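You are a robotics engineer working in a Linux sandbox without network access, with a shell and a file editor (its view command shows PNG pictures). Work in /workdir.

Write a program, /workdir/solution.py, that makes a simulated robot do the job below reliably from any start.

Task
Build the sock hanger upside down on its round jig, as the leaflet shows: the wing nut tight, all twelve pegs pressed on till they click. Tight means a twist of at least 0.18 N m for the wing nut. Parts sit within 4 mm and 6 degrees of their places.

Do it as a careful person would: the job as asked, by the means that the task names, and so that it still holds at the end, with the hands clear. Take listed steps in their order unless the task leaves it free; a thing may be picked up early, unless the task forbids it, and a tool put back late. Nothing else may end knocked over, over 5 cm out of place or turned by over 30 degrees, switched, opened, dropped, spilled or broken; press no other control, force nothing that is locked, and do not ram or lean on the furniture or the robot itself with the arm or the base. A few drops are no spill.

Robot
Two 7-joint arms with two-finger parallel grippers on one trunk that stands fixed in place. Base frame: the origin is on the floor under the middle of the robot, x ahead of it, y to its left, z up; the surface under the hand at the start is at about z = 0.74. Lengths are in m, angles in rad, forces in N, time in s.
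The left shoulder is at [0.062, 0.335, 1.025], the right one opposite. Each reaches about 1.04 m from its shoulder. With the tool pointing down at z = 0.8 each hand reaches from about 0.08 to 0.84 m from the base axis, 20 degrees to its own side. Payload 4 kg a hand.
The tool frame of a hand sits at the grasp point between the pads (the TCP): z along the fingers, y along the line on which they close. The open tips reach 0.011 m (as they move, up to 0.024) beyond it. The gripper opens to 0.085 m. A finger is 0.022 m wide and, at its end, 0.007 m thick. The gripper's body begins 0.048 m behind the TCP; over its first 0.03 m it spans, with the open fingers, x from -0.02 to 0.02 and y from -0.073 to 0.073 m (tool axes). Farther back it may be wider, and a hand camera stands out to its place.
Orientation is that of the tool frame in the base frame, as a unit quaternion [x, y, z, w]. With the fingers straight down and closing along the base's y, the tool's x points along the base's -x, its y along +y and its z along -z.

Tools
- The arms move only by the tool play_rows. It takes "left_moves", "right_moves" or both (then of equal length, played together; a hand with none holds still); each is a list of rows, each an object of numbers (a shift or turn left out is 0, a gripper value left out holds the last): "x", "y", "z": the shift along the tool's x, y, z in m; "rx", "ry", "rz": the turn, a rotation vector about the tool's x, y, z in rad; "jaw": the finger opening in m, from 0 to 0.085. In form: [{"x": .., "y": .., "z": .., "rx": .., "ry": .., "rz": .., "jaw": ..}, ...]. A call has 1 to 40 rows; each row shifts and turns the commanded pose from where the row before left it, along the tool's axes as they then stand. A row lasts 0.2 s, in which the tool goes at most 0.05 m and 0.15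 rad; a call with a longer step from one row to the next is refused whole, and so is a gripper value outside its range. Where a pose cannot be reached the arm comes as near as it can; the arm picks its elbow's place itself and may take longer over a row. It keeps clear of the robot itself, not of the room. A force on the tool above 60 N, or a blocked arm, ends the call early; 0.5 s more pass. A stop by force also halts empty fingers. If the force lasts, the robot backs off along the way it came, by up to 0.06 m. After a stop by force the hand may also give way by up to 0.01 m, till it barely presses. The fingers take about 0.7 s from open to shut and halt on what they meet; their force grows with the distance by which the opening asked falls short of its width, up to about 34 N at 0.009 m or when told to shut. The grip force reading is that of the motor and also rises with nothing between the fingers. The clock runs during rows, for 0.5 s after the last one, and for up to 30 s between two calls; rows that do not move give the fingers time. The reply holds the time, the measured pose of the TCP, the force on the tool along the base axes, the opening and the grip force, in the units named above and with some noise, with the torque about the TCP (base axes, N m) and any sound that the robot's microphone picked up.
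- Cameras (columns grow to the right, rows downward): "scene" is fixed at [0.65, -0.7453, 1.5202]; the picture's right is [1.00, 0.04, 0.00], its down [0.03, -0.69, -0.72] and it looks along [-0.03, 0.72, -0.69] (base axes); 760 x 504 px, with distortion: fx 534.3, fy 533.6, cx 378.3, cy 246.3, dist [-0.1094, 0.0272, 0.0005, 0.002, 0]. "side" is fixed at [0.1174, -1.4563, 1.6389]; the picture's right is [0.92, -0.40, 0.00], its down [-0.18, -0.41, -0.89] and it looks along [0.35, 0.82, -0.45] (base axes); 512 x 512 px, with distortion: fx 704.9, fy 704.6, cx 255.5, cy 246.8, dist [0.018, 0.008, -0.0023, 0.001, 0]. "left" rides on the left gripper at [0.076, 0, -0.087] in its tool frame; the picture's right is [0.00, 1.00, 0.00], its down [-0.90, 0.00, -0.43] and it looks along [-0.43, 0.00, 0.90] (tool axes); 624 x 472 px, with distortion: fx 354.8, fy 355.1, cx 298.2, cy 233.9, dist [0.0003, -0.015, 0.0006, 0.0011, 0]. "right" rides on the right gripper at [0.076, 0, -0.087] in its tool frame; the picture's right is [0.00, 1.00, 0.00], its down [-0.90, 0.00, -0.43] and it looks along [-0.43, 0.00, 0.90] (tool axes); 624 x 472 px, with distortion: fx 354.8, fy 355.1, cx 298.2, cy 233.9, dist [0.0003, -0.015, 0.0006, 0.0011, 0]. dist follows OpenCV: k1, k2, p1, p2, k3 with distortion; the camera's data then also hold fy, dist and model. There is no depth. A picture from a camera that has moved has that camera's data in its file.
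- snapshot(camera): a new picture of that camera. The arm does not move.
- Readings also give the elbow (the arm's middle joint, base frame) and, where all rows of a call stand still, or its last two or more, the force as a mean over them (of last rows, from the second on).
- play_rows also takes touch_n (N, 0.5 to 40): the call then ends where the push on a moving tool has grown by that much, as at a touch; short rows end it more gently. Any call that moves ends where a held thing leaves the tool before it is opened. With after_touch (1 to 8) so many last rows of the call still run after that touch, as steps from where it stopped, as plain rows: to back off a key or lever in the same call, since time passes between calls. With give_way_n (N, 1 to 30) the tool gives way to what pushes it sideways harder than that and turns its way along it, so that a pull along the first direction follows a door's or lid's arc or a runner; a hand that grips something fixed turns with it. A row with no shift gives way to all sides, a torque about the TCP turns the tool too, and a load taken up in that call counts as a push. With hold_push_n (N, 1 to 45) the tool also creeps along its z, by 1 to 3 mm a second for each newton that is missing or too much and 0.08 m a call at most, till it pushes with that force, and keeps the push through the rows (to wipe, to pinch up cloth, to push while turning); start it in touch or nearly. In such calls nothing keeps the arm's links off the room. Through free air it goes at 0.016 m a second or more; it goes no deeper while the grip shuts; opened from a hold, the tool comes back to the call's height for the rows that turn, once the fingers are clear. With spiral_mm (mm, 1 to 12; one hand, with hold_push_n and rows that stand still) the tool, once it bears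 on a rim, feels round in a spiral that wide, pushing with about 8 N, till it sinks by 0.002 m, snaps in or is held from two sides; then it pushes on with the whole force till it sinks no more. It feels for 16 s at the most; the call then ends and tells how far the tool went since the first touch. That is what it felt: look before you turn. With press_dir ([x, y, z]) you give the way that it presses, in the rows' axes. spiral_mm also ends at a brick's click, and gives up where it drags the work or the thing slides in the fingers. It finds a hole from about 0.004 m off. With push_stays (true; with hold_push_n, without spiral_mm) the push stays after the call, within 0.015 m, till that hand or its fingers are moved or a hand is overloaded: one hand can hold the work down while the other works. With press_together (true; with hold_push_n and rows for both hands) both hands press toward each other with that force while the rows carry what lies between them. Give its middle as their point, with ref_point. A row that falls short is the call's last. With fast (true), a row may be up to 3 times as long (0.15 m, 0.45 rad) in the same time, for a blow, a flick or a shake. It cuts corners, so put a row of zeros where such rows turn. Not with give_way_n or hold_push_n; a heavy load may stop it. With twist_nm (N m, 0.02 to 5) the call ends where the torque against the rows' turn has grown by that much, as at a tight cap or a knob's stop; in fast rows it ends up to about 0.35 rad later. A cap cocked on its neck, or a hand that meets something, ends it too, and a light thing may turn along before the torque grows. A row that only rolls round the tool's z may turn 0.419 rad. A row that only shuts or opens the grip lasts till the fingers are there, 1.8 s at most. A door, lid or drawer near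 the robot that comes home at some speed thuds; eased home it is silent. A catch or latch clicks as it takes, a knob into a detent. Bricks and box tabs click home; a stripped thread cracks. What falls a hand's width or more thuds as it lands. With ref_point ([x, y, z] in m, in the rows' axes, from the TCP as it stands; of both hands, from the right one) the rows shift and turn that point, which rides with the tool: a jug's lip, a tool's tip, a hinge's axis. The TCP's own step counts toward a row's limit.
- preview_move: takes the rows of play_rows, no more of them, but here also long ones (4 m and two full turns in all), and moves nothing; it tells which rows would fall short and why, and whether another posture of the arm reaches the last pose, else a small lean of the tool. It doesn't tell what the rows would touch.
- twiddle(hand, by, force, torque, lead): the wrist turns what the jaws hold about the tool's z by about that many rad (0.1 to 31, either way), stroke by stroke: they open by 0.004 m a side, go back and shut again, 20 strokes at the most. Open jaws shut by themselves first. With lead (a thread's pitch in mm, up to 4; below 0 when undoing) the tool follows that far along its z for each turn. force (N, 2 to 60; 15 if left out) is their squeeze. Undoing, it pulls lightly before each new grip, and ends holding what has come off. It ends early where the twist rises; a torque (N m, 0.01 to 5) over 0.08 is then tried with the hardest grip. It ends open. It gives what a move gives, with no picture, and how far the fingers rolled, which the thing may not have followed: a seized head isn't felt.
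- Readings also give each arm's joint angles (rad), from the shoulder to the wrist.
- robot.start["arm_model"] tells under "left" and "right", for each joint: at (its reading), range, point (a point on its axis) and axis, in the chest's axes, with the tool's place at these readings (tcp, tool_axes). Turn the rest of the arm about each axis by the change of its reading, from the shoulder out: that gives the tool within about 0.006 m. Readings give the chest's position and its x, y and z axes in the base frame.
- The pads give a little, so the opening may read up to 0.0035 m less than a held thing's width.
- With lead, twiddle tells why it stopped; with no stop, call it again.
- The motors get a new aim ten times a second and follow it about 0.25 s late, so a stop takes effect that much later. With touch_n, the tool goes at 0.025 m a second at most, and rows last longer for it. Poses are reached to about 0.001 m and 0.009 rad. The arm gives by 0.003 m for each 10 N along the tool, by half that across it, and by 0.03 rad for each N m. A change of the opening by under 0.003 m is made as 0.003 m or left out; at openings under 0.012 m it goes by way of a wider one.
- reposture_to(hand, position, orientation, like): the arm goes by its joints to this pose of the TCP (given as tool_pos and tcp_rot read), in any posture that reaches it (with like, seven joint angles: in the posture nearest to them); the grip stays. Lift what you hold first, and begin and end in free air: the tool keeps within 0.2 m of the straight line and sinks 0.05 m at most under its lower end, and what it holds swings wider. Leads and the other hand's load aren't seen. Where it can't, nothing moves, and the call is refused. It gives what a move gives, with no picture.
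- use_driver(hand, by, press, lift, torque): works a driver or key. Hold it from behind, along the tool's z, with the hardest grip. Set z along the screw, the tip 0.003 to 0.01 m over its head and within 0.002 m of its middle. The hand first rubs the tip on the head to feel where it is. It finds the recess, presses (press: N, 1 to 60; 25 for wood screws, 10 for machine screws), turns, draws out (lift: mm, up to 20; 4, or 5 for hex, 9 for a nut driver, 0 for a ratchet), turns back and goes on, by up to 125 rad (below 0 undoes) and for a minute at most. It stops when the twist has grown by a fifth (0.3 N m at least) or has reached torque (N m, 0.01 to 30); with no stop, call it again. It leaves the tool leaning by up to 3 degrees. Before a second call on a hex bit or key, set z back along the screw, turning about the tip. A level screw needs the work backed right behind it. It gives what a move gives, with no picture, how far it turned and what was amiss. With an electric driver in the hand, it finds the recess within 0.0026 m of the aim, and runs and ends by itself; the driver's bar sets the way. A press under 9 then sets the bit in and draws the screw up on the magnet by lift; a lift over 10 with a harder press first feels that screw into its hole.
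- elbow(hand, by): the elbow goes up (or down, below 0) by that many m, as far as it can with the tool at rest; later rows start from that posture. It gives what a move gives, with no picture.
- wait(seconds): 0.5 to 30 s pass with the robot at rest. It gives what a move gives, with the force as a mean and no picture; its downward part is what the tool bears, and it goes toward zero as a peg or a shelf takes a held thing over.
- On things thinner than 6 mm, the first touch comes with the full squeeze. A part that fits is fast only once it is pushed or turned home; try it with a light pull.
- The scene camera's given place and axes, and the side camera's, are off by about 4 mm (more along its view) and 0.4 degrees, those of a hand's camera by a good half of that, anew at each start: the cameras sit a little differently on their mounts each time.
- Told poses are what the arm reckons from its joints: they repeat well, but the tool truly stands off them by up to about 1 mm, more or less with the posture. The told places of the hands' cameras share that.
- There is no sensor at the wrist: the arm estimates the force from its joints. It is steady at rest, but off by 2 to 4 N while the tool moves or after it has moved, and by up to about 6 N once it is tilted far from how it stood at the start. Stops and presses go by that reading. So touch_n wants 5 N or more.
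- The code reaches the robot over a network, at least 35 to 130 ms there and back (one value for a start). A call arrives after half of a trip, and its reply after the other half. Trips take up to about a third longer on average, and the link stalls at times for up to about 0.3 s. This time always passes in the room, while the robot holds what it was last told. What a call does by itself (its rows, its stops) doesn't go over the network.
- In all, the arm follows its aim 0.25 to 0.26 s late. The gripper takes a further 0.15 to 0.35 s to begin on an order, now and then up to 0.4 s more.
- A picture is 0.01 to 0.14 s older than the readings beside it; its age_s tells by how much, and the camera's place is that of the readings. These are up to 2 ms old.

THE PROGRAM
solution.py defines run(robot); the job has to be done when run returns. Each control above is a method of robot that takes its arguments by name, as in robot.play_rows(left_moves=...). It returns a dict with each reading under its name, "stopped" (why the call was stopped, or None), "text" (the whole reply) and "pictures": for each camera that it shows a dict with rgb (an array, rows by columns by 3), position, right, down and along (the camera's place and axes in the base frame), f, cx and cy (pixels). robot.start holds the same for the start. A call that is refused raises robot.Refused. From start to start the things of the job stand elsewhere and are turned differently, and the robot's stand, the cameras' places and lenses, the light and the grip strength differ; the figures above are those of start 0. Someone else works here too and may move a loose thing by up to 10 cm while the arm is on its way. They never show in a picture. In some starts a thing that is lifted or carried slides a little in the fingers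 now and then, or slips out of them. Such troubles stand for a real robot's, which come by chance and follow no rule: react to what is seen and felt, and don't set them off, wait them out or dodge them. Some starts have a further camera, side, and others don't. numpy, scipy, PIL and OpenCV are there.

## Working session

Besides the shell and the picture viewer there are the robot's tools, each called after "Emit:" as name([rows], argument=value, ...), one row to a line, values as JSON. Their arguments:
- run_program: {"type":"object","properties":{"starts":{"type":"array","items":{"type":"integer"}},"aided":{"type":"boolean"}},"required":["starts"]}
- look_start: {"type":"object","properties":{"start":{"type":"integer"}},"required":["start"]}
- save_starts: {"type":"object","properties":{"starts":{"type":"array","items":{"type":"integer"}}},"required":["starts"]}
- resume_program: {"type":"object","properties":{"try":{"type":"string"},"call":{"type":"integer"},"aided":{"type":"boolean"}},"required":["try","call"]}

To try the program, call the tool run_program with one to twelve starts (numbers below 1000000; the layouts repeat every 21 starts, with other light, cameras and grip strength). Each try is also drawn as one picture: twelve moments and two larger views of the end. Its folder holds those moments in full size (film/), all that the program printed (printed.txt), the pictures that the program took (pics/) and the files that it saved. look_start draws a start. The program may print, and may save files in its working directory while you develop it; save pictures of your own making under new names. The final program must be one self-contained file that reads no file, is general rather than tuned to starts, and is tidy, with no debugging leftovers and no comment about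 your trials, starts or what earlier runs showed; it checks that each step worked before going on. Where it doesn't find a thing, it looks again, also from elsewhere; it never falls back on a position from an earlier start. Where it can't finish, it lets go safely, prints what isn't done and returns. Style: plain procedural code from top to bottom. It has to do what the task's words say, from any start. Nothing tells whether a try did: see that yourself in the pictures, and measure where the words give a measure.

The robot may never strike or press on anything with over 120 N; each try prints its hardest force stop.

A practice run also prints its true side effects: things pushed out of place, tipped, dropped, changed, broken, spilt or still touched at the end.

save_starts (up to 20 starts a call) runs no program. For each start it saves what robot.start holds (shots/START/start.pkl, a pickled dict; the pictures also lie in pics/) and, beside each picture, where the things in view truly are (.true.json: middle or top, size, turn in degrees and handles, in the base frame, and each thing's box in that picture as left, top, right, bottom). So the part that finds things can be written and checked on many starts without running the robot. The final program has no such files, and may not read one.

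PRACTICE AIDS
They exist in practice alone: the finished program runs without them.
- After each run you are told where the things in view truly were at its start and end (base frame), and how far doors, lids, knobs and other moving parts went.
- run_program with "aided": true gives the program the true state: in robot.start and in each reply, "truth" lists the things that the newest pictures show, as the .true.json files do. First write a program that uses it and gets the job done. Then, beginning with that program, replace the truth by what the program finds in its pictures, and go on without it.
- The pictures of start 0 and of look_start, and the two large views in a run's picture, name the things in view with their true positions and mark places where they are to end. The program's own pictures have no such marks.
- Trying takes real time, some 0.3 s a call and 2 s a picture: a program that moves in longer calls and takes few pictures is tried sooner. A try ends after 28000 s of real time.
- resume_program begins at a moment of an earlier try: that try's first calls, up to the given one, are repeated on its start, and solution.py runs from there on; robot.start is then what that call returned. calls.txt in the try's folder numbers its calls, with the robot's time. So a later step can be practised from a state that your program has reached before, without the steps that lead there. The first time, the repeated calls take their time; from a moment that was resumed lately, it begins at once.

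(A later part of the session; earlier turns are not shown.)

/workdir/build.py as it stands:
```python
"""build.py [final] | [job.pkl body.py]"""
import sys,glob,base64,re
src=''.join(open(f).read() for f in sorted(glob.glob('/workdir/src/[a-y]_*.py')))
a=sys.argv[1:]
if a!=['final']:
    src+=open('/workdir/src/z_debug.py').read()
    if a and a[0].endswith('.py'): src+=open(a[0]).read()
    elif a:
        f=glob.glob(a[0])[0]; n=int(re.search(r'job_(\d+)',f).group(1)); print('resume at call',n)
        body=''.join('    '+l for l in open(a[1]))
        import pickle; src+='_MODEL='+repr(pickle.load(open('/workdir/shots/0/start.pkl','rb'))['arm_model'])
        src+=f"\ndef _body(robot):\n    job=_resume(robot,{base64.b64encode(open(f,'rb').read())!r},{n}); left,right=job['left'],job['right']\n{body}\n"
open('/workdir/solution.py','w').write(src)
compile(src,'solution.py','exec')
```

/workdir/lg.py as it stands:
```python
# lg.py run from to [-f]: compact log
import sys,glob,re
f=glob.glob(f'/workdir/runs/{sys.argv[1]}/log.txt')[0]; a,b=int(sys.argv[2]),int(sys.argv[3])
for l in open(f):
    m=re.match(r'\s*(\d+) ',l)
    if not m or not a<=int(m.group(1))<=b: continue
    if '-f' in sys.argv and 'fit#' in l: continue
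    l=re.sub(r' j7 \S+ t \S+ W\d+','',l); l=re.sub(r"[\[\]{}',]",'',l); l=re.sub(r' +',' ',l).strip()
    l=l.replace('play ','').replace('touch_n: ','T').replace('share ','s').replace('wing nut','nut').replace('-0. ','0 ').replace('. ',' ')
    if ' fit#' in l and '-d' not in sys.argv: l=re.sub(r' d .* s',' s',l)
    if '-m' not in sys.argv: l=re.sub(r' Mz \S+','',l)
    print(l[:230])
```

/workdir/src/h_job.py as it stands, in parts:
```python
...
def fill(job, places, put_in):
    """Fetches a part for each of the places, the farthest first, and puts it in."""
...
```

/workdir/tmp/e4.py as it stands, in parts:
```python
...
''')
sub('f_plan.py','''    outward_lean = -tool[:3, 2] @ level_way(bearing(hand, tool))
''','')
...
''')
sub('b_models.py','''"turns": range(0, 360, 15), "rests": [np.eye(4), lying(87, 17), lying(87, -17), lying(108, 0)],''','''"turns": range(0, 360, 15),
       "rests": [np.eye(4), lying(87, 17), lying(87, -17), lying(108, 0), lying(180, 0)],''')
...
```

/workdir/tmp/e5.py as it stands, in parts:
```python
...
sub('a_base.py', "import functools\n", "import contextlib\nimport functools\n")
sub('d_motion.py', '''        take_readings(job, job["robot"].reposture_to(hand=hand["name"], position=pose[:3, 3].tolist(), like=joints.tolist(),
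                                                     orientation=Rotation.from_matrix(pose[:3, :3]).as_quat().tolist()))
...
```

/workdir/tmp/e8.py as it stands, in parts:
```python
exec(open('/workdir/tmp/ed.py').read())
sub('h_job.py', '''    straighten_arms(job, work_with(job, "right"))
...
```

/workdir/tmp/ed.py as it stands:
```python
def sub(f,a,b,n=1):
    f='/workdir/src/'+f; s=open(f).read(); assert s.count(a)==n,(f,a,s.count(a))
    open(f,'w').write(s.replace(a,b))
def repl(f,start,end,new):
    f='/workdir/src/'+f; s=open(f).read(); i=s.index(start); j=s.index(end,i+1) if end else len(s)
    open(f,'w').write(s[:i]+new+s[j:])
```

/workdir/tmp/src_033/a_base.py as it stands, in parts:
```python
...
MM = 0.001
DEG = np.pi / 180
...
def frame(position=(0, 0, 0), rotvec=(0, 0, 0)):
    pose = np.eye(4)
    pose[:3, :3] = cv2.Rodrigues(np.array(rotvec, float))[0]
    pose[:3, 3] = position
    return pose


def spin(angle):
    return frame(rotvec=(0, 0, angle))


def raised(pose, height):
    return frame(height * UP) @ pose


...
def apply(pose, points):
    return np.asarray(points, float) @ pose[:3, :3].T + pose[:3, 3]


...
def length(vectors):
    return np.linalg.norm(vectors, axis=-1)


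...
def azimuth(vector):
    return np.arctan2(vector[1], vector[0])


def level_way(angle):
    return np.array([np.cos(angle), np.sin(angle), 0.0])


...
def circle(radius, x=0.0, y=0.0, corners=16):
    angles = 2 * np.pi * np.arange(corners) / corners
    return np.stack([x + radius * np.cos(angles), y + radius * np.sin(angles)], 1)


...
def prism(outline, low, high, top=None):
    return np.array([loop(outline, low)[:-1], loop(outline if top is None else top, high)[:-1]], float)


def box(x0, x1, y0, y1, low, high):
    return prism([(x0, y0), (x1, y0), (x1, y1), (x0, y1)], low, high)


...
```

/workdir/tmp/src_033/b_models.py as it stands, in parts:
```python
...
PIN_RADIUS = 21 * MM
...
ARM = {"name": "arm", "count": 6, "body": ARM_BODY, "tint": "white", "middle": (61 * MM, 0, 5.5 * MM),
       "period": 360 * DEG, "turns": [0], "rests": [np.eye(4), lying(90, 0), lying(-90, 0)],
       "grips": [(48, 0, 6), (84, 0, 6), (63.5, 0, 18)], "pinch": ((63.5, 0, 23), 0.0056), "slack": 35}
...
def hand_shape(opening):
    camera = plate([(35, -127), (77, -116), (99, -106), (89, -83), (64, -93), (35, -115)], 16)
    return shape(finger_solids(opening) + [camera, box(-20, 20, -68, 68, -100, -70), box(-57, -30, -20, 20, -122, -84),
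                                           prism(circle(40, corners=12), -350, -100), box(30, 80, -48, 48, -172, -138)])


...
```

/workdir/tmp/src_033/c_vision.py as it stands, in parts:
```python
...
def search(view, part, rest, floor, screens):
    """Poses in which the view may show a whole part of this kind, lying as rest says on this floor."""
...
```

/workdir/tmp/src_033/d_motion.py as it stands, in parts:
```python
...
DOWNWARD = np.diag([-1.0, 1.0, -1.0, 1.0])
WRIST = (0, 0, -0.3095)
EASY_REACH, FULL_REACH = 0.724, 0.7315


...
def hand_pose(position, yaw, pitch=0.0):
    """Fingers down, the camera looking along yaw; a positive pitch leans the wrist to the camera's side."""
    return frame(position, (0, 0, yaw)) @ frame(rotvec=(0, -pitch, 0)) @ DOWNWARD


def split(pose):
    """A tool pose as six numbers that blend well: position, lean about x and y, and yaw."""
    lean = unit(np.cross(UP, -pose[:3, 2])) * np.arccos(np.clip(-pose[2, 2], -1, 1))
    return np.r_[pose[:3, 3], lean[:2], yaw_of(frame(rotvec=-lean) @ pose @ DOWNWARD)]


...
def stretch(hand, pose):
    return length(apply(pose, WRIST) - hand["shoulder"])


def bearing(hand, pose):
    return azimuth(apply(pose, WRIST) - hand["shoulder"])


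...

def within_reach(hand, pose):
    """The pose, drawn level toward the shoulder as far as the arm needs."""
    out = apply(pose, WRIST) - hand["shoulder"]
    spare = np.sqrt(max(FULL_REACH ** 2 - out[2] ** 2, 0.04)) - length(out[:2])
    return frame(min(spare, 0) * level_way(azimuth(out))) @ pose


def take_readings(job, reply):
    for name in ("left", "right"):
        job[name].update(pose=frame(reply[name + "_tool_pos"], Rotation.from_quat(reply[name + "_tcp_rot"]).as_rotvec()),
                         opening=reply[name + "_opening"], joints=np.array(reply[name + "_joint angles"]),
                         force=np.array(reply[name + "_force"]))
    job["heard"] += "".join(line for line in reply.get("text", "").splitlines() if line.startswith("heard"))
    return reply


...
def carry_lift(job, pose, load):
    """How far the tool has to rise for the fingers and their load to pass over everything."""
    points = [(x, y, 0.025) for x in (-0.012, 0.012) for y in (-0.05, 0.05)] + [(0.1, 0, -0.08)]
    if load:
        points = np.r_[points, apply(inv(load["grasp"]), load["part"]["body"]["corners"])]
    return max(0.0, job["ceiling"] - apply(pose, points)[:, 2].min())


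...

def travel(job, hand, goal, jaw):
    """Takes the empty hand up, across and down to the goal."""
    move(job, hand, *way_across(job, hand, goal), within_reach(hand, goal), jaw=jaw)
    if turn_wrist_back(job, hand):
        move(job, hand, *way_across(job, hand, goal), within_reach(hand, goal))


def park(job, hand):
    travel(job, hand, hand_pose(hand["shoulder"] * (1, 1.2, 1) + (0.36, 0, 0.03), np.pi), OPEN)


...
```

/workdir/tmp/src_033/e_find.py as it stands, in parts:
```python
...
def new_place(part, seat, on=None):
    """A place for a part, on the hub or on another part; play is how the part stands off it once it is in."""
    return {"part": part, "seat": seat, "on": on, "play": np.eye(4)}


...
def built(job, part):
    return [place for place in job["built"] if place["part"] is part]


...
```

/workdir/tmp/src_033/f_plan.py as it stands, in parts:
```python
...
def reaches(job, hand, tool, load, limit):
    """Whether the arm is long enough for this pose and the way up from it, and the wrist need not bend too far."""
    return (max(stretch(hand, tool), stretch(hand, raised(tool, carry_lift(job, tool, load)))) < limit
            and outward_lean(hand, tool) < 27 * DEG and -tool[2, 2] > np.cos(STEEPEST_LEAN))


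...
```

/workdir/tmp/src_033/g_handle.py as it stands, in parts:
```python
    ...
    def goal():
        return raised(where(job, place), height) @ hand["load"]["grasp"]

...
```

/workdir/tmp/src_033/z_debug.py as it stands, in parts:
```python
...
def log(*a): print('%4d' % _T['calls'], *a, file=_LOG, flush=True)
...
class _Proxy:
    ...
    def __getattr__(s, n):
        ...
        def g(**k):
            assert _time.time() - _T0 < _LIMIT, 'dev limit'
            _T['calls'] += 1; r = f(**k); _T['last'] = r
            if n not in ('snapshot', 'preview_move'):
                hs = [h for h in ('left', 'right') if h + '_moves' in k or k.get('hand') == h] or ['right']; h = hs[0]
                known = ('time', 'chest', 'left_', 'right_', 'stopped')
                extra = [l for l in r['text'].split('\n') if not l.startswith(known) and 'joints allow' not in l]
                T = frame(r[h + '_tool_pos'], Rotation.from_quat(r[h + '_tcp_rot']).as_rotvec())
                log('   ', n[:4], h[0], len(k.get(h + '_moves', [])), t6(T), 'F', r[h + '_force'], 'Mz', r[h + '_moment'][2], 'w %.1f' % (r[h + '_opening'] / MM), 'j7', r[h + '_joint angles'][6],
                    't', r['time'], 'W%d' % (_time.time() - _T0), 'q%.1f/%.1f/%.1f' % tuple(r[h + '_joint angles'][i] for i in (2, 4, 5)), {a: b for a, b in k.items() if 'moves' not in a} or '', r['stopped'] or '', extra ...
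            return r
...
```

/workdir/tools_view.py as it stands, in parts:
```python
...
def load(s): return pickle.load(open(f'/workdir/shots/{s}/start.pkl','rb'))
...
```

```bash
cd /workdir && grep -n "above 60\|blocked" runs/036_start84/log.txt | cut -c1-420; python lg.py 036_start84 62 92 | cut -c1-170; cat > tmp/t51.py <<'E'
import sys,glob,re,numpy as np
for f in sorted(sum((glob.glob(f'/workdir/runs/{a}*/log.txt') for a in sys.argv[1:]),[])):
    L=open(f).read().split('\n'); i1=[i for i,l in enumerate(L) if '> straighten' in l]
    if not i1: continue
    P=[(l,re.search(r'play r (\d+) \[(.*?)\].* Mz (\S+) w (\S+) j7 (\S+)',l)) for l in L[:i1[-1]]]; P=[(l,m) for l,m in P if m]
    idle=[float(m.group(3)) for l,m in P if 'twist_nm' in l and 'stopped' not in l]
    a,b,c=[float(m.group(3)) for l,m in P[-3:]]
    print(f.split('/')[-2][4:],'idle %.2f sd %.2f'%(np.median(idle),np.std(idle)),'last',a,b,'open',c,'w',P[-1][1].group(4),'drop %.2f'%(b-c),'over idle %.2f'%(b-np.median(idle)))
E
python tmp/t51.py 029 030 036
```

```text
118:  77     play l 9 [547.  352.3 926.6 171.4 -20.5  22.1] F [2.4, -0.9, 1.1] Mz -0.16 w 85.3 j7 -0.323 t 184.5 W346 q-1.5/0.9/1.0  stopped in row 7 (left hand): the arm was blocked (upper arm on something outside); the commanded pose is now the measured one ['the left upper arm leant on something, up to 37 N', 'hardest press of base, trunk or arm so far: 36 N', 'stops so far: 1']
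122:  83     play l 9 [ 491.1  405.3  911.  -179.2  -19.8   21.6] F [2.2, -0.1, 1.0] Mz -0.35 w 85.3 j7 -0.332 t 222.9 W488 q-1.5/0.8/0.8  stopped in row 7 (left hand): the arm was blocked (upper arm on something outside); the commanded pose is now the measured one ['the left upper arm leant on something, up to 39 N', 'hardest press of base, trunk or arm so far: 38 N', 'stops so far: 2']
62 l 1 741.7 -31.4 848.7 -29.3 15 0 F 2.8 0.4 1.0 w 32.0 q0.6/-0.6/1.2
63 l 3 735.3 -27.3 877.6 -29.3 15 0 F 2.7 -0.1 2.4 w 32.0 q0.6/-0.6/1.2
63 > is_in_place left arm
64 hub v23 685.7 -0.4 30.5 -0.7 s 99
64 fit#16 v23 arm 703.7 -10.7 822.9 -29.2 0.2 0.1 s0.76
64 in place True
64 > fetch left
64 > pick_up left arm
65 l 39 511.1 246.8 816.1 88.7 15 0 F 2.2 -0.3 -0.2 w 32.0 q-0.1/0.4/0.9
66 fit#17 v24 arm 509.1 213.2 740.4 87.8 0 0 s0.00
66 > note_loss arm
66 > hunt left arm
67 l 24 493.6 177.4 878.2 -147 -22.1 -24.9 F 2.1 0.6 1.1 w 85.3 q0.5/0.2/1.2
69 l 9 489.5 259.7 909.3 -147.1 -4.8 0 F 3.3 1.2 0.9 w 85.3 q0.3/-0.1/0.9
71 l 9 415.7 298 888.2 -147 -21.8 24.8 F 2.2 -0.1 0.1 w 85.3 q-1.5/1.8/0.6 left hand out of reach approached as far as the arm can: row 7 (row 7: joint 4 at its end (1 is
72 scan v25 arm True missing 1 W320
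73 l 13 519.7 178.5 923.7 172.9 -21.9 -24.7 F 1.9 0.8 2.3 w 85.3 q-1.1/1.2/1.4
75 l 9 585.7 262.3 958.2 172.5 -5.2 -0.2 F 1.5 0.3 0.0 w 85.3 q-1.3/0.9/1.4
77 l 9 547 352.3 926.6 171.4 -20.5 22.1 F 2.4 -0.9 1.1 w 85.3 q-1.5/0.9/1.0 stopped in row 7 (left hand): the arm was blocked (upper arm on something outside); the comman
78 scan v28 arm True missing 0 W450
79 l 13 490.8 271.1 878.3 -178.3 -21.9 -25.2 F 2.8 2.4 1.3 w 85.3 q-0.9/1.3/1.2 hardest press of base trunk or arm so far: 36 N stops so far: 1
81 l 9 530.7 344.1 908.3 -178.8 -5.3 0.2 F 0.5 -0.5 2.1 w 85.3 q-1.2/0.9/1.1 hardest press of base trunk or arm so far: 36 N stops so far: 1
83 l 9 491.1 405.3 911 -179.2 -19.8 21.6 F 2.2 -0.1 1.0 w 85.3 q-1.5/0.8/0.8 stopped in row 7 (left hand): the arm was blocked (upper arm on something outside); the comma
84 scan v31 arm True missing 0 W539
84 loose (a 568 161 740 110 0.99) (a 846 205 740 98 0.83) (a 789 225 740 87 0.76) (a 558 344 740 85 0.8)
84 > pick_up left arm
85 l 17 569.1 154 817 109.9 -5.2 0.1 F 2.1 0.3 1.5 w 31.7 q-1.2/1.1/1.2 hardest press of base trunk or arm so far: 38 N stops so far: 2
86 fit#18 v34 arm 588.6 103.3 740.4 109.9 -0.1 0 s0.96
87 l 3 569.8 153.5 801.6 109.9 -4.7 0.1 F 2.3 -0.5 2.4 w 31.7 q-1.2/1.1/1.2 hardest press of base trunk or arm so far: 38 N stops so far: 2
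88 l 3 572.6 149.7 771.8 109.9 -4.7 -0.1 F 1.9 1.0 0.0 w 31.7 q-1.2/1.1/1.1 T14 hardest press of base trunk or arm so far: 38 N stops so far: 2
89 l 3 571.9 148.5 767.5 109.9 -5.2 0.1 F 0.8 1.8 0.4 w 31.7 q-1.2/1.2/1.1 hardest press of base trunk or arm so far: 38 N stops so far: 2
90 l 1 571.9 148.5 767.5 109.9 -5.2 0.1 F 0.9 1.9 0.4 w 13.3 q-1.2/1.2/1.1 hardest press of base trunk or arm so far: 38 N stops so far: 2
91 l 6 547.4 181.2 785.8 110.5 -4.7 -0.1 F 3.1 1.6 -1.4 w 13.0 q-1.2/1.1/1.1 hardest press of base trunk or arm so far: 38 N stops so far: 2
91 > line_up left arm
92 l 18 725.6 258.9 866.7 -149.9 -5.1 0.4 F 3.1 0.0 0.3 w 13.0 q-0.9/0.8/1.4 hardest press of base trunk or arm so far: 38 N stops so far: 2
start15 idle 0.01 sd 0.08 last 0.41 0.48 open 0.07 w 56.1 drop 0.41 over idle 0.46
start21 idle 0.08 sd 0.09 last 0.46 0.54 open 0.19 w 55.9 drop 0.35 over idle 0.46
start35 idle 0.03 sd 0.06 last 0.55 0.53 open 0.01 w 56.3 drop 0.52 over idle 0.50
start38 idle 0.11 sd 0.09 last 0.59 0.51 open 0.18 w 55.6 drop 0.33 over idle 0.40
start39 idle 0.11 sd 0.07 last 0.57 0.63 open 0.19 w 56.0 drop 0.44 over idle 0.52
start44 idle 0.08 sd 0.06 last 0.51 0.58 open 0.06 w 56.0 drop 0.52 over idle 0.50
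start45 idle 0.04 sd 0.07 last 0.42 0.48 open 0.09 w 56.1 drop 0.39 over idle 0.43
start46 idle 0.04 sd 0.09 last 0.43 0.49 open 0.15 w 56.0 drop 0.34 over idle 0.45
start47 idle 0.12 sd 0.07 last 0.59 0.58 open 0.06 w 56.4 drop 0.52 over idle 0.45
start48 idle 0.04 sd 0.09 last 0.4 0.57 open 0.08 w 55.9 drop 0.49 over idle 0.53
start49 idle -0.01 sd 0.14 last 0.39 0.34 open -0.01 w 56.0 drop 0.35 over idle 0.35
start8 idle -0.02 sd 0.06 last 0.39 0.46 open 0.11 w 56.0 drop 0.35 over idle 0.48
start51 idle 0.10 sd 0.09 last 0.58 0.61 open -0.02 w 56.3 drop 0.63 over idle 0.52
start52 idle 0.04 sd 0.09 last 0.41 0.45 open -0.06 w 56.0 drop 0.51 over idle 0.42
start53 idle 0.01 sd 0.06 last 0.38 0.44 open 0.01 w 55.9 drop 0.43 over idle 0.43
start54 idle 0.01 sd 0.08 last 0.37 0.42 open 0.08 w 56.1 drop 0.34 over idle 0.41
start55 idle 0.07 sd 0.05 last 0.43 0.48 open 0.01 w 56.1 drop 0.47 over idle 0.41
start56 idle -0.03 sd 0.07 last 0.42 0.39 open -0.05 w 56.1 drop 0.44 over idle 0.42
start57 idle 0.09 sd 0.06 last 0.47 0.54 open 0.1 w 56.0 drop 0.44 over idle 0.45
start58 idle -0.02 sd 0.08 last 0.34 0.41 open -0.03 w 56.0 drop 0.44 over idle 0.43
start59 idle 0.09 sd 0.08 last 0.51 0.51 open 0.02 w 55.9 drop 0.49 over idle 0.42
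start60 idle 0.22 sd 0.07 last 0.62 0.59 open 0.25 w 55.9 drop 0.34 over idle 0.37
start61 idle -0.02 sd 0.07 last 0.35 0.4 open 0.02 w 55.9 drop 0.38 over idle 0.42
start74 idle -0.10 sd 0.09 last 0.34 0.26 open -0.31 w 55.9 drop 0.57 over idle 0.36
start75 idle 0.07 sd 0.10 last 0.64 0.52 open 0.02 w 56.4 drop 0.50 over idle 0.46
start76 idle 0.09 sd 0.07 last 0.45 0.46 open 0.12 w 55.8 drop 0.34 over idle 0.37
start77 idle -0.11 sd 0.08 last 0.24 0.28 open -0.19 w 56.0 drop 0.47 over idle 0.39
start78 idle -0.05 sd 0.07 last 0.36 0.41 open -0.1 w 56.5 drop 0.51 over idle 0.46
start79 idle 0.20 sd 0.10 last 0.7 0.68 open 0.14 w 56.2 drop 0.54 over idle 0.49
start80 idle 0.08 sd 0.05 last 0.45 0.52 open 0.08 w 56.1 drop 0.44 over idle 0.45
start81 idle -0.01 sd 0.08 last 0.62 0.61 open -0.07 w 56.4 drop 0.68 over idle 0.61
start82 idle 0.05 sd 0.06 last 0.4 0.45 open 0.08 w 56.0 drop 0.37 over idle 0.40
start83 idle 0.12 sd 0.06 last 0.52 0.68 open 0.03 w 56.4 drop 0.65 over idle 0.56
start84 idle -0.02 sd 0.05 last 0.37 0.33 open -0.09 w 56.2 drop 0.42 over idle 0.35
start85 idle -0.01 sd 0.10 last 0.43 0.44 open -0.07 w 56.6 drop 0.51 over idle 0.46
```

```bash
cd /workdir && grep -H "leant on" runs/*/log.txt | sed 's/runs.//; s/.log.txt//' | awk '{print $1,$2,$4,$6,$7,$8,$9}' | cut -c1-90 | head -20; grep -c "joint 4 at its end" runs/0{29,30,36}*/log.txt | grep -v ":0" | tr '\n' ' '; ls runs/036_start84/film; python - <<'E'
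import cv2,glob,numpy as np
F=sorted(glob.glob('/workdir/runs/036_start84/film/*.png'))[2:6]
ims=[cv2.imread(f) for f in F]; print([i.shape for i in ims])
cv2.imwrite('/workdir/tmp/a.png',np.vstack([np.hstack(ims[:2]),np.hstack(ims[2:])]))
E
```

```text
030_start59: 814 r [ 706.4 -416.2 768.8
030_start59: 815 r [ 706.4 -416.2 768.8
030_start59: 816 r [ 704.1 -391.3 781.8
036_start84: 77 l [547. 352.3 926.6 171.4
036_start84: 83 l [ 491.1 405.3 911.
runs/029_start47/log.txt:1 runs/030_start59/log.txt:1 runs/036_start84/log.txt:1 00_0s.png
01_43s.png
02_88s.png
03_133s.png
04_287s.png
05_413s.png
06_546s.png
07_755s.png
08_1033s.png
09_1284s.png
10_1500s.png
11_1705s.png
[(400, 640, 3), (400, 640, 3), (400, 640, 3), (400, 640, 3)]
```

View /workdir/tmp/a.png

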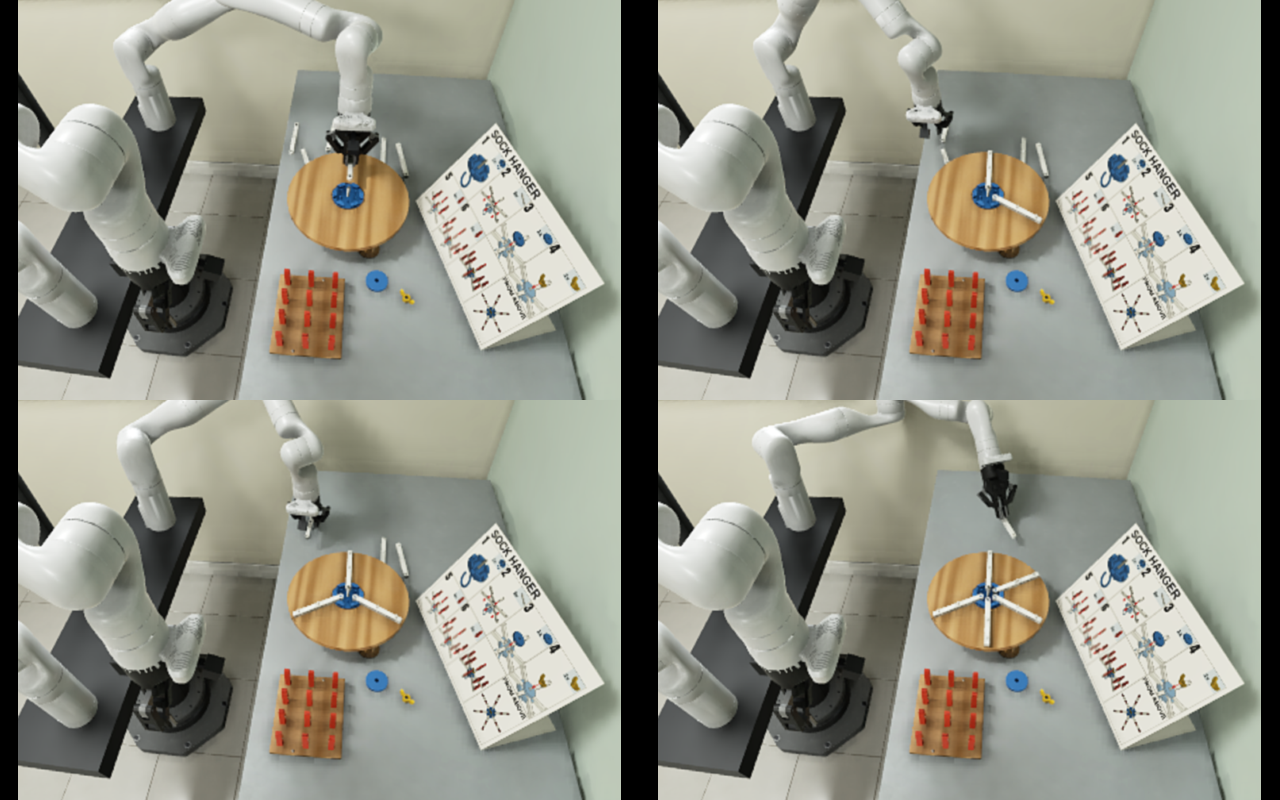

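```bash
cd /workdir && grep "leant on" runs/030_start59/log.txt | cut -c1-420 | sed 's/F \[.*stopped in/stopped in/'; cat > tmp/t52.py <<'E'
exec(open('/workdir/off.py').read())
import re
from scipy.optimize import brentq
# elbow from the wrist position and q3 (upper arm 0.421, forearm 0.314)
def elbow(W,q3):
    d=length(W); c=np.clip((d*d-0.421**2-0.314**2)/(2*0.421*0.314),-1,1); q4=np.arccos(c)
    loc=np.array([0.314*np.sin(q4)*np.cos(q3),-0.314*np.sin(q4)*np.sin(q3),0.421+0.314*c])
    r=np.hypot(loc[0],loc[2]); q2=np.arccos(np.clip(W[2]/r,-1,1))-np.arctan2(loc[0],loc[2])
    x=loc[0]*np.cos(q2)+loc[2]*np.sin(q2); q1=azimuth(W)-np.arctan2(loc[1],x)
    return 0.421*np.array([np.sin(q2)*np.cos(q1),np.sin(q2)*np.sin(q1),np.cos(q2)])
print('check',elbow(apply(frame((0.5016,-0.2087,1.059))@DOWNWARD,WRIST)-(0.062,-0.335,1.025),-0.775)+(0.062,-0.335,1.025))
for f in sorted(glob.glob('/workdir/runs/036*/log.txt')):
    out={'l':[],'r':[]}
    for l in open(f):
        m=re.search(r'^\s*(\d+)\s+play (.) \d+ \[(.*?)\].* q(\S+?)/',l)
        if not m: continue
        v=np.array(m.group(3).split(),float); T=frame(v[:3]*MM); T[:3,:3]=Rotation.from_euler('ZYX',v[3:]*[1,-1,1]*DEG).as_matrix(); T=T@DOWNWARD
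        s=1 if m.group(2)=='l' else -1; W=apply(T,WRIST)-(0.062,0.335*s,1.025); E=elbow(W,float(m.group(4)))
        out[m.group(2)].append((int(m.group(1)),s*E[1]+0.335,s*E@level_way(azimuth(W)+np.pi/2),length(W[:2]),length(W),s*W[1]+0.335))
    txt=f.split('/')[-2][9:]
    for h in 'lr':
        A=np.array(out[h]); txt+=' | %s y max %.2f@%d side %.2f..%.2f (n>.15 %d) Wxy min %.2f W min %.2f Wy max %.2f'%(h,A[:,1].max(),A[A[:,1].argmax(),0],A[:,2].min(),A[:,2].max(),(A[:,2]>0.15).sum(),A[:,3].min(),A[:,4].min(),A[:,5].max())
    print(txt)
E
python tmp/t52.py
```

```text
 814     play r 3 [ 706.4 -416.2  768.8   90.   -55.1   -0.7] F [-1.1, -0.3, 1.0] Mz 0.22 w 30.0 j7 -1.957 t 1703.7 W2801 {'touch_n': 14}  ['the right wrist leant on something, up to 10 N']
 815     play r 1 [ 706.4 -416.2  768.8   90.   -55.1   -0.7] F [-1.1, -0.4, 1.3] Mz 0.22 w 30.0 j7 -1.957 t 1704.4 W2803   ['the right wrist leant on something, up to 10 N']
 816     play r 3 [ 704.1 -391.3  781.8   90.6  -55.3   -0. ] F [-0.5, -0.4, -0.1] Mz 0.21 w 30.0 j7 -1.95 t 1705.6 W2805   ['the right wrist leant on something, up to 10 N']
check [ 0.24 -0.37  1.41]
74 | l y max 0.41@89 side -0.07..0.09 (n>.15 0) Wxy min 0.36 W min 0.47 Wy max 0.48 | r y max 0.51@627 side -0.12..0.12 (n>.15 0) Wxy min 0.36 W min 0.47 Wy max 0.48
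75 | l y max 0.53@131 side 0.01..0.16 (n>.15 1) Wxy min 0.36 W min 0.47 Wy max 0.48 | r y max 0.52@22 side -0.20..0.16 (n>.15 8) Wxy min 0.36 W min 0.47 Wy max 0.51
76 | l y max 0.44@95 side -0.09..0.10 (n>.15 0) Wxy min 0.36 W min 0.47 Wy max 0.52 | r y max 0.64@214 side -0.19..0.15 (n>.15 1) Wxy min 0.36 W min 0.47 Wy max 0.62
77 | l y max 0.44@118 side -0.10..0.08 (n>.15 0) Wxy min 0.36 W min 0.47 Wy max 0.54 | r y max 0.52@22 side -0.15..0.13 (n>.15 0) Wxy min 0.36 W min 0.47 Wy max 0.51
78 | l y max 0.42@95 side -0.09..0.10 (n>.15 0) Wxy min 0.36 W min 0.47 Wy max 0.49 | r y max 0.63@694 side -0.20..0.16 (n>.15 20) Wxy min 0.29 W min 0.29 Wy max 0.60
79 | l y max 0.36@9 side -0.15..0.04 (n>.15 0) Wxy min 0.36 W min 0.47 Wy max 0.53 | r y max 0.67@180 side -0.15..0.19 (n>.15 5) Wxy min 0.36 W min 0.47 Wy max 0.59
80 | l y max 0.46@148 side -0.10..0.16 (n>.15 5) Wxy min 0.22 W min 0.25 Wy max 0.59 | r y max 0.49@26 side -0.16..0.10 (n>.15 0) Wxy min 0.36 W min 0.47 Wy max 0.50
81 | l y max 0.39@67 side -0.12..0.06 (n>.15 0) Wxy min 0.36 W min 0.42 Wy max 0.48 | r y max 0.57@691 side -0.06..0.18 (n>.15 10) Wxy min 0.36 W min 0.47 Wy max 0.48
82 | l y max 0.50@161 side -0.10..0.11 (n>.15 0) Wxy min 0.22 W min 0.25 Wy max 0.56 | r y max 0.60@191 side -0.18..0.13 (n>.15 0) Wxy min 0.36 W min 0.47 Wy max 0.61
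83 | l y max 0.42@149 side -0.07..0.09 (n>.15 0) Wxy min 0.36 W min 0.42 Wy max 0.48 | r y max 0.61@496 side -0.13..0.17 (n>.15 6) Wxy min 0.36 W min 0.42 Wy max 0.60
84 | l y max 0.41@137 side -0.26..0.09 (n>.15 0) Wxy min 0.20 W min 0.23 Wy max 0.59 | r y max 0.64@760 side -0.16..0.14 (n>.15 0) Wxy min 0.36 W min 0.42 Wy max 0.61
85 | l y max 0.44@91 side -0.02..0.10 (n>.15 0) Wxy min 0.36 W min 0.42 Wy max 0.48 | r y max 0.68@685 side -0.11..0.20 (n>.15 24) Wxy min 0.30 W min 0.33 Wy max 0.70
```

```bash
cd /workdir && sed -i 's/E=elbow(W,float(m.group(4)))/E=elbow(W,-s*float(m.group(4)))/' tmp/t52.py && cat >> tmp/t52.py <<'E'
print('check left',elbow(apply(frame((0.3581,0.1141,1.1519))@DOWNWARD,WRIST)-(0.062,0.335,1.025),0.3)+(0.062,0.335,1.025))
E
python tmp/t52.py | cut -d'|' -f1,2; python - <<'E'
import cv2,glob,numpy as np
ims=[cv2.resize(cv2.imread(f'/workdir/runs/036_start{s}/film/00_0s.png'),None,fx=0.62,fy=0.62) for s in range(74,86)]
cv2.imwrite('/workdir/tmp/a.png',np.vstack([np.hstack(ims[i:i+4]) for i in (0,4,8)]))
E
```

```text
check [ 0.24 -0.37  1.41]
74 | l y max 0.43@13 side -0.09..0.07 (n>.15 0) Wxy min 0.36 W min 0.47 Wy max 0.48 
75 | l y max 0.36@13 side -0.16..-0.01 (n>.15 0) Wxy min 0.36 W min 0.47 Wy max 0.48 
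76 | l y max 0.50@165 side -0.10..0.09 (n>.15 0) Wxy min 0.36 W min 0.47 Wy max 0.52 
77 | l y max 0.55@131 side -0.08..0.10 (n>.15 0) Wxy min 0.36 W min 0.47 Wy max 0.54 
78 | l y max 0.48@145 side -0.10..0.09 (n>.15 0) Wxy min 0.36 W min 0.47 Wy max 0.49 
79 | l y max 0.60@131 side -0.04..0.15 (n>.15 3) Wxy min 0.36 W min 0.47 Wy max 0.53 
80 | l y max 0.50@148 side -0.16..0.10 (n>.15 0) Wxy min 0.22 W min 0.25 Wy max 0.59 
81 | l y max 0.49@149 side -0.06..0.12 (n>.15 0) Wxy min 0.36 W min 0.42 Wy max 0.48 
82 | l y max 0.45@130 side -0.11..0.10 (n>.15 0) Wxy min 0.22 W min 0.25 Wy max 0.56 
83 | l y max 0.42@13 side -0.09..0.07 (n>.15 0) Wxy min 0.36 W min 0.42 Wy max 0.48 
84 | l y max 0.68@176 side -0.09..0.26 (n>.15 43) Wxy min 0.20 W min 0.23 Wy max 0.59 
85 | l y max 0.39@13 side -0.10..0.02 (n>.15 0) Wxy min 0.36 W min 0.42 Wy max 0.48 
check left [0.12 0.31 1.44]
```

View /workdir/tmp/a.png

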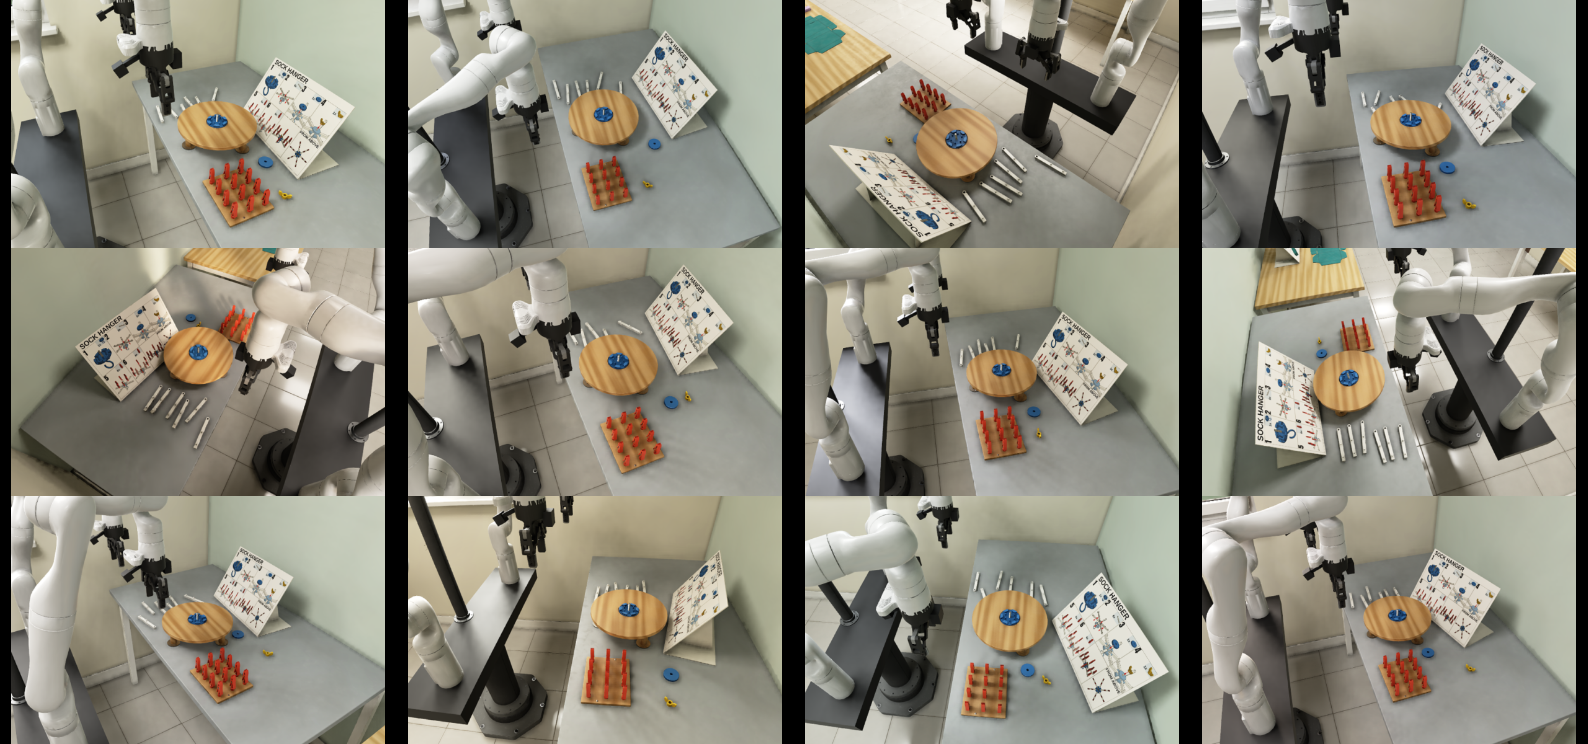

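```bash
cd /workdir && cp -r src tmp/src_036 && cat > tmp/e9.py <<'E'
exec(open('/workdir/tmp/ed.py').read())
sub('d_motion.py', '''EASY_REACH, FULL_REACH = 0.724, 0.7315
''', '''SHORT_REACH, EASY_REACH, FULL_REACH = 0.28, 0.724, 0.7315
LEFTMOST = 0.63  # for the wrist: a wall runs along the table's left edge
''')
repl('d_motion.py', 'def within_reach(', 'def take_readings(', '''def within_reach(hand, pose):
    """The pose, shifted level as far as it takes to keep the wrist off the wall and where the arm can bring it."""
    wrist = apply(pose, WRIST)
    out = np.minimum(wrist, (np.inf, LEFTMOST, np.inf)) - hand["shoulder"]
    span = np.clip(length(out[:2]), *np.sqrt(np.maximum(np.square([SHORT_REACH, FULL_REACH]) - out[2] ** 2, 0.04)))
    return frame((hand["shoulder"] + span * level_way(azimuth(out)) - wrist) * (1, 1, 0)) @ pose


''')
sub('d_motion.py', '''force=np.array(reply[name + "_force"]))''', '''force=np.array(reply[name + "_force"]), elbow=np.array(reply[name + "_elbow"]))''')
sub('d_motion.py', '''def travel(job, hand, goal, jaw):
    """Takes the empty hand up, across and down to the goal."""
''', '''def keep_elbow_up(job, hand):
    """Raises the elbow where it has drifted outward, toward the room."""
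    outward = np.sign(hand["shoulder"][1]) * level_way(bearing(hand, hand["pose"]) + 90 * DEG)
    if (hand["elbow"] - hand["shoulder"]) @ outward > 0.13:
        with contextlib.suppress(job["robot"].Refused):
            take_readings(job, job["robot"].elbow(hand=hand["name"], by=0.2))


def travel(job, hand, goal, jaw):
    """Takes the empty hand up, across and down to the goal."""
    keep_elbow_up(job, hand)
''')
sub('f_plan.py', '''    """Whether the arm is long enough for this pose and the way up from it, and the wrist need not bend too far."""
    return (max(stretch(hand, tool), stretch(hand, raised(tool, carry_lift(job, tool, load)))) < limit
''', '''    """Whether the arm can take up this pose and go up from it, clear of the wall and without bending the wrist too far."""
    spans = [stretch(hand, pose) for pose in (tool, raised(tool, carry_lift(job, tool, load)))]
    return (SHORT_REACH < min(spans) and max(spans) < limit and apply(tool, WRIST)[1] < LEFTMOST
''')
sub('b_models.py', '''prism(circle(40, corners=12), -350, -100), box(30, 80, -48, 48, -172, -138)])''',
 '''prism(circle(40, corners=12), -190, -100), box(30, 80, -48, 48, -172, -138),
                                           prism(circle(48, corners=12), -355, -190)])''')
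sub('z_debug.py', """'q%.1f/%.1f/%.1f' % tuple(r[h + '_joint angles'][i] for i in (2, 4, 5)),""", """'q%.1f/%.1f/%.1f' % tuple(r[h + '_joint angles'][i] for i in (2, 4, 5)), 'E%.2f/%.2f/%.2f' % tuple(r[h + '_elbow']),""")
sub('z_debug.py', """_T['calls'] += 1; r = f(**k); _T['last'] = r""", """_T['calls'] += 1
            try: r = f(**k)
            except s.Refused as e: log('REFUSED', n, str(e)[:300]); raise
            _T['last'] = r""")
E
python tmp/e9.py && sed -n '/^def within_reach/,/^def play/p' src/d_motion.py && python - <<'E'
exec(open('/workdir/off.py').read())
h={'shoulder':np.array([0.062,0.335,1.025])}
for p,yaw,pitch in (((0.6,0.2,0.9),np.pi,-0.3),((0.42,0.3,0.89),np.pi,-0.5),((0.95,0.2,0.9),np.pi,0.2),((0.7,0.55,0.9),np.pi/2,0.6)):
    T=hand_pose(p,yaw,pitch); U=within_reach(h,T); print(apply(T,WRIST),'->',apply(U,WRIST),round(stretch(h,T),3),round(stretch(h,U),3))
print(list(load(0).keys()))
E
cat > tmp/body.py <<'E'
hand = left
fill(job, [new_place(ARM, spin(k * 60 * DEG) @ frame((PIN_RADIUS, 0, 0))) for k in range(6)
           if all(length((spin(k * 60 * DEG) @ frame((PIN_RADIUS, 0, 0)) - a['seat'])[:3, 3]) > 0.005 for a in built(job, ARM))], lay_in)
park(job, hand)
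E
ls runs/036_start84/job_0[01]*; python build.py 'runs/036_start84/job_0084_hunt.pkl' tmp/body.py
```

```text
def within_reach(hand, pose):
    """The pose, shifted level as far as it takes to keep the wrist off the wall and where the arm can bring it."""
    wrist = apply(pose, WRIST)
    out = np.minimum(wrist, (np.inf, LEFTMOST, np.inf)) - hand["shoulder"]
    span = np.clip(length(out[:2]), *np.sqrt(np.maximum(np.square([SHORT_REACH, FULL_REACH]) - out[2] ** 2, 0.04)))
    return frame((hand["shoulder"] + span * level_way(azimuth(out)) - wrist) * (1, 1, 0)) @ pose


def take_readings(job, reply):
    for name in ("left", "right"):
        job[name].update(pose=frame(reply[name + "_tool_pos"], Rotation.from_quat(reply[name + "_tcp_rot"]).as_rotvec()),
                         opening=reply[name + "_opening"], joints=np.array(reply[name + "_joint angles"]),
                         force=np.array(reply[name + "_force"]), elbow=np.array(reply[name + "_elbow"]))
    job["heard"] += "".join(line for line in reply.get("text", "").splitlines() if line.startswith("heard"))
    return reply


def play(job, hand, rows, **options):
[0.51 0.2  1.2 ] -> [0.51 0.2  1.2 ] 0.497 0.497
[0.27 0.3  1.16] -> [0.3  0.29 1.16] 0.253 0.28
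[1.01 0.2  1.2 ] -> [0.76 0.24 1.2 ] 0.975 0.732
[0.7  0.38 1.16] -> [0.7  0.38 1.16] 0.652 0.652
['stopped', 'text', 'time', 'left_tool_pos', 'left_tcp_rot', 'left_force', 'left_moment', 'left_opening', 'left_finger_force', 'left_joint angles', 'left_elbow', 'right_tool_pos', 'right_tcp_rot', 'right_force', 'right_moment', 'right_opening', 'right_finger_force', 'right_joint angles', 'right_elbow', 'chest position', 'chest axes', 'pictures', 'arm_model']
runs/036_start84/job_0006_hub.pkl
runs/036_start84/job_0014_hunt.pkl
runs/036_start84/job_0014_survey.pkl
runs/036_start84/job_0019_hub.pkl
runs/036_start84/job_0027_hunt.pkl
runs/036_start84/job_0027_survey.pkl
runs/036_start84/job_0035_fetch.pkl
runs/036_start84/job_0054_fetch.pkl
runs/036_start84/job_0084_hunt.pkl
runs/036_start84/job_0091_fetch.pkl
runs/036_start84/job_0108_fetch.pkl
runs/036_start84/job_0138_hunt.pkl
runs/036_start84/job_0145_fetch.pkl
runs/036_start84/job_0177_hunt.pkl
runs/036_start84/job_0184_fetch.pkl
runs/036_start84/job_0196_fill.pkl
resume at call 84
```

Emit:
resume_program(try="036_start84", call=84)

```text
start 84: the program ran to its end; ended at 471 s after 119 calls; force stops 0; side effects: none; picture: runs/037_start84/film.png
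truly, at the start (base frame, m): hanger arm middle [0.512, 0.276, 0.75], turned 88.0 degrees; hanger arm middle [0.566, 0.163, 0.75], turned 110.0 degrees; hanger arm middle [0.628, 0.294, 0.75], turned 83.0 degrees; hanger arm middle [0.686, 0.257, 0.75], turned 86.0 degrees; hanger arm middle [0.844, 0.207, 0.75], turned 98.0 degrees; hanger arm middle [0.788, 0.227, 0.75], turned 87.0 degrees; hub cover middle [0.765, -0.194, 0.744], turned -100.0 degrees; hanger peg middle [0.555, -0.218, 0.784], turned -90.0 degrees; hanger peg middle [0.555, -0.266, 0.784], turned -90.0 degrees; hanger peg middle [0.555, -0.314, 0.784], turned -90.0 degrees; hanger peg middle [0.555, -0.362, 0.784], turned -90.0 degrees; hanger peg middle [0.61, -0.218, 0.784], turned -90.0 degrees; hanger peg middle [0.61, -0.266, 0.784], turned -90.0 degrees; hanger peg middle [0.61, -0.314, 0.784], turned -90.0 degrees; hanger peg middle [0.61, -0.362, 0.784], turned -90.0 degrees; hanger peg middle [0.665, -0.218, 0.784], turned -90.0 degrees
truly, at the end (base frame, m): hanger arm middle [0.755, 0.042, 0.832], turned 30.0 degrees; hanger arm middle [0.614, -0.041, 0.832], turned -150.0 degrees; hanger arm middle [0.756, -0.04, 0.832], turned -29.0 degrees; hanger arm middle [0.685, 0.083, 0.832], turned 90.0 degrees; hanger arm middle [0.614, 0.04, 0.832], turned 151.0 degrees; hanger arm middle [0.686, -0.081, 0.832], turned -89.0 degrees; hub cover middle [0.765, -0.194, 0.744], turned -100.0 degrees; hanger peg middle [0.555, -0.218, 0.784], turned -90.0 degrees; hanger peg middle [0.555, -0.266, 0.784], turned -90.0 degrees; hanger peg middle [0.555, -0.314, 0.784], turned -90.0 degrees; hanger peg middle [0.555, -0.362, 0.784], turned -90.0 degrees; hanger peg middle [0.61, -0.218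, 0.784], turned -90.0 degrees; hanger peg middle [0.61, -0.266, 0.784], turned -90.0 degrees; hanger peg middle [0.61, -0.314, 0.784], turned -90.0 degrees; hanger peg middle [0.61, -0.362, 0.784], turned -90.0 degrees; hanger peg middle [0.665, -0.218, 0.784], turned -90.0 degrees
loss 139; loss 177;
```

```bash
cd /workdir && grep -B2 -A1 "elbo \|REFUSED" runs/037_start84/log.txt | sed 's/ t [0-9.]* W[0-9]*//; s/\[.hardest.*//' | cut -c1-200; grep -c "leant\|out of reach" runs/037_start84/log.txt; grep -o " l .* E[0-9./-]*" runs/037_start84/log.txt | sed 's/.*E//' | cut -d/ -f2 | sort -n | tail -3; python build.py
```

```text
  84 > fetch left
  84 > pick_up left arm 
  85     elbo l 0 [ 490.9  404.9  910.8 -179.3  -19.8   21.5] F [2.2, 0.2, 1.1] Mz -0.22 w 85.3 j7 0.887 q-0.4/-0.5/0.7 E0.18/0.47/1.40 {'hand': 'left', 'by': 0.2}  ['left hand out of reach, approache
  86     play l 17 [570.8 154.2 816.8 110.1  -4.9  -0.2] F [2.1, 0.5, 2.7] Mz 0.06 w 31.7 j7 0.738 q-0.3/0.2/0.8 E0.35/0.31/1.33   
--
 174     play l 3 [708.9 374.8 786.1 113.4 -44.9   0.2] F [1.4, -0.3, 0.4] Mz -0.18 w 29.9 j7 1.651 q-0.8/-0.1/0.9 E0.35/0.60/1.16   
 174 > pick_up left arm 
 175     elbo l 0 [708.5 374.5 785.6 113.4 -44.9   0.3] F [1.7, -0.4, 0.3] Mz -0.32 w 29.9 j7 2.002 q-0.3/-0.7/1.0 E0.38/0.53/1.20 {'hand': 'left', 'by': 0.2}  ['left hand out of reach, approached as 
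 176     play l 14 [726.9 312.1 817.5  98.   -5.    0.1] F [0.7, 1.0, 1.3] Mz -0.02 w 32.8 j7 1.511 q0.1/-0.2/1.2 E0.43/0.33/1.23   
2
0.60
0.60
0.60
```

```bash
cd /workdir && ls && python build.py && wc -l solution.py && python -c "import solution" && ls runs | tail -20
```

```text
build.py
dev.py
eng.py
ev.py
fit_hub.py
fit_parts.py
fit_tip.py
hs.py
kin.py
lg.py
lib0.py
lib1.py
mv.py
off.py
ov.py
pics
ps.py
runs
shots
sm.py
solution.py
src
start0
tmp
tools_view.py
1702 solution.py
033_start69
033_start70
033_start71
033_start72
033_start73
034_start64
035_start64
036_start74
036_start75
036_start76
036_start77
036_start78
036_start79
036_start80
036_start81
036_start82
036_start83
036_start84
036_start85
037_start84
```

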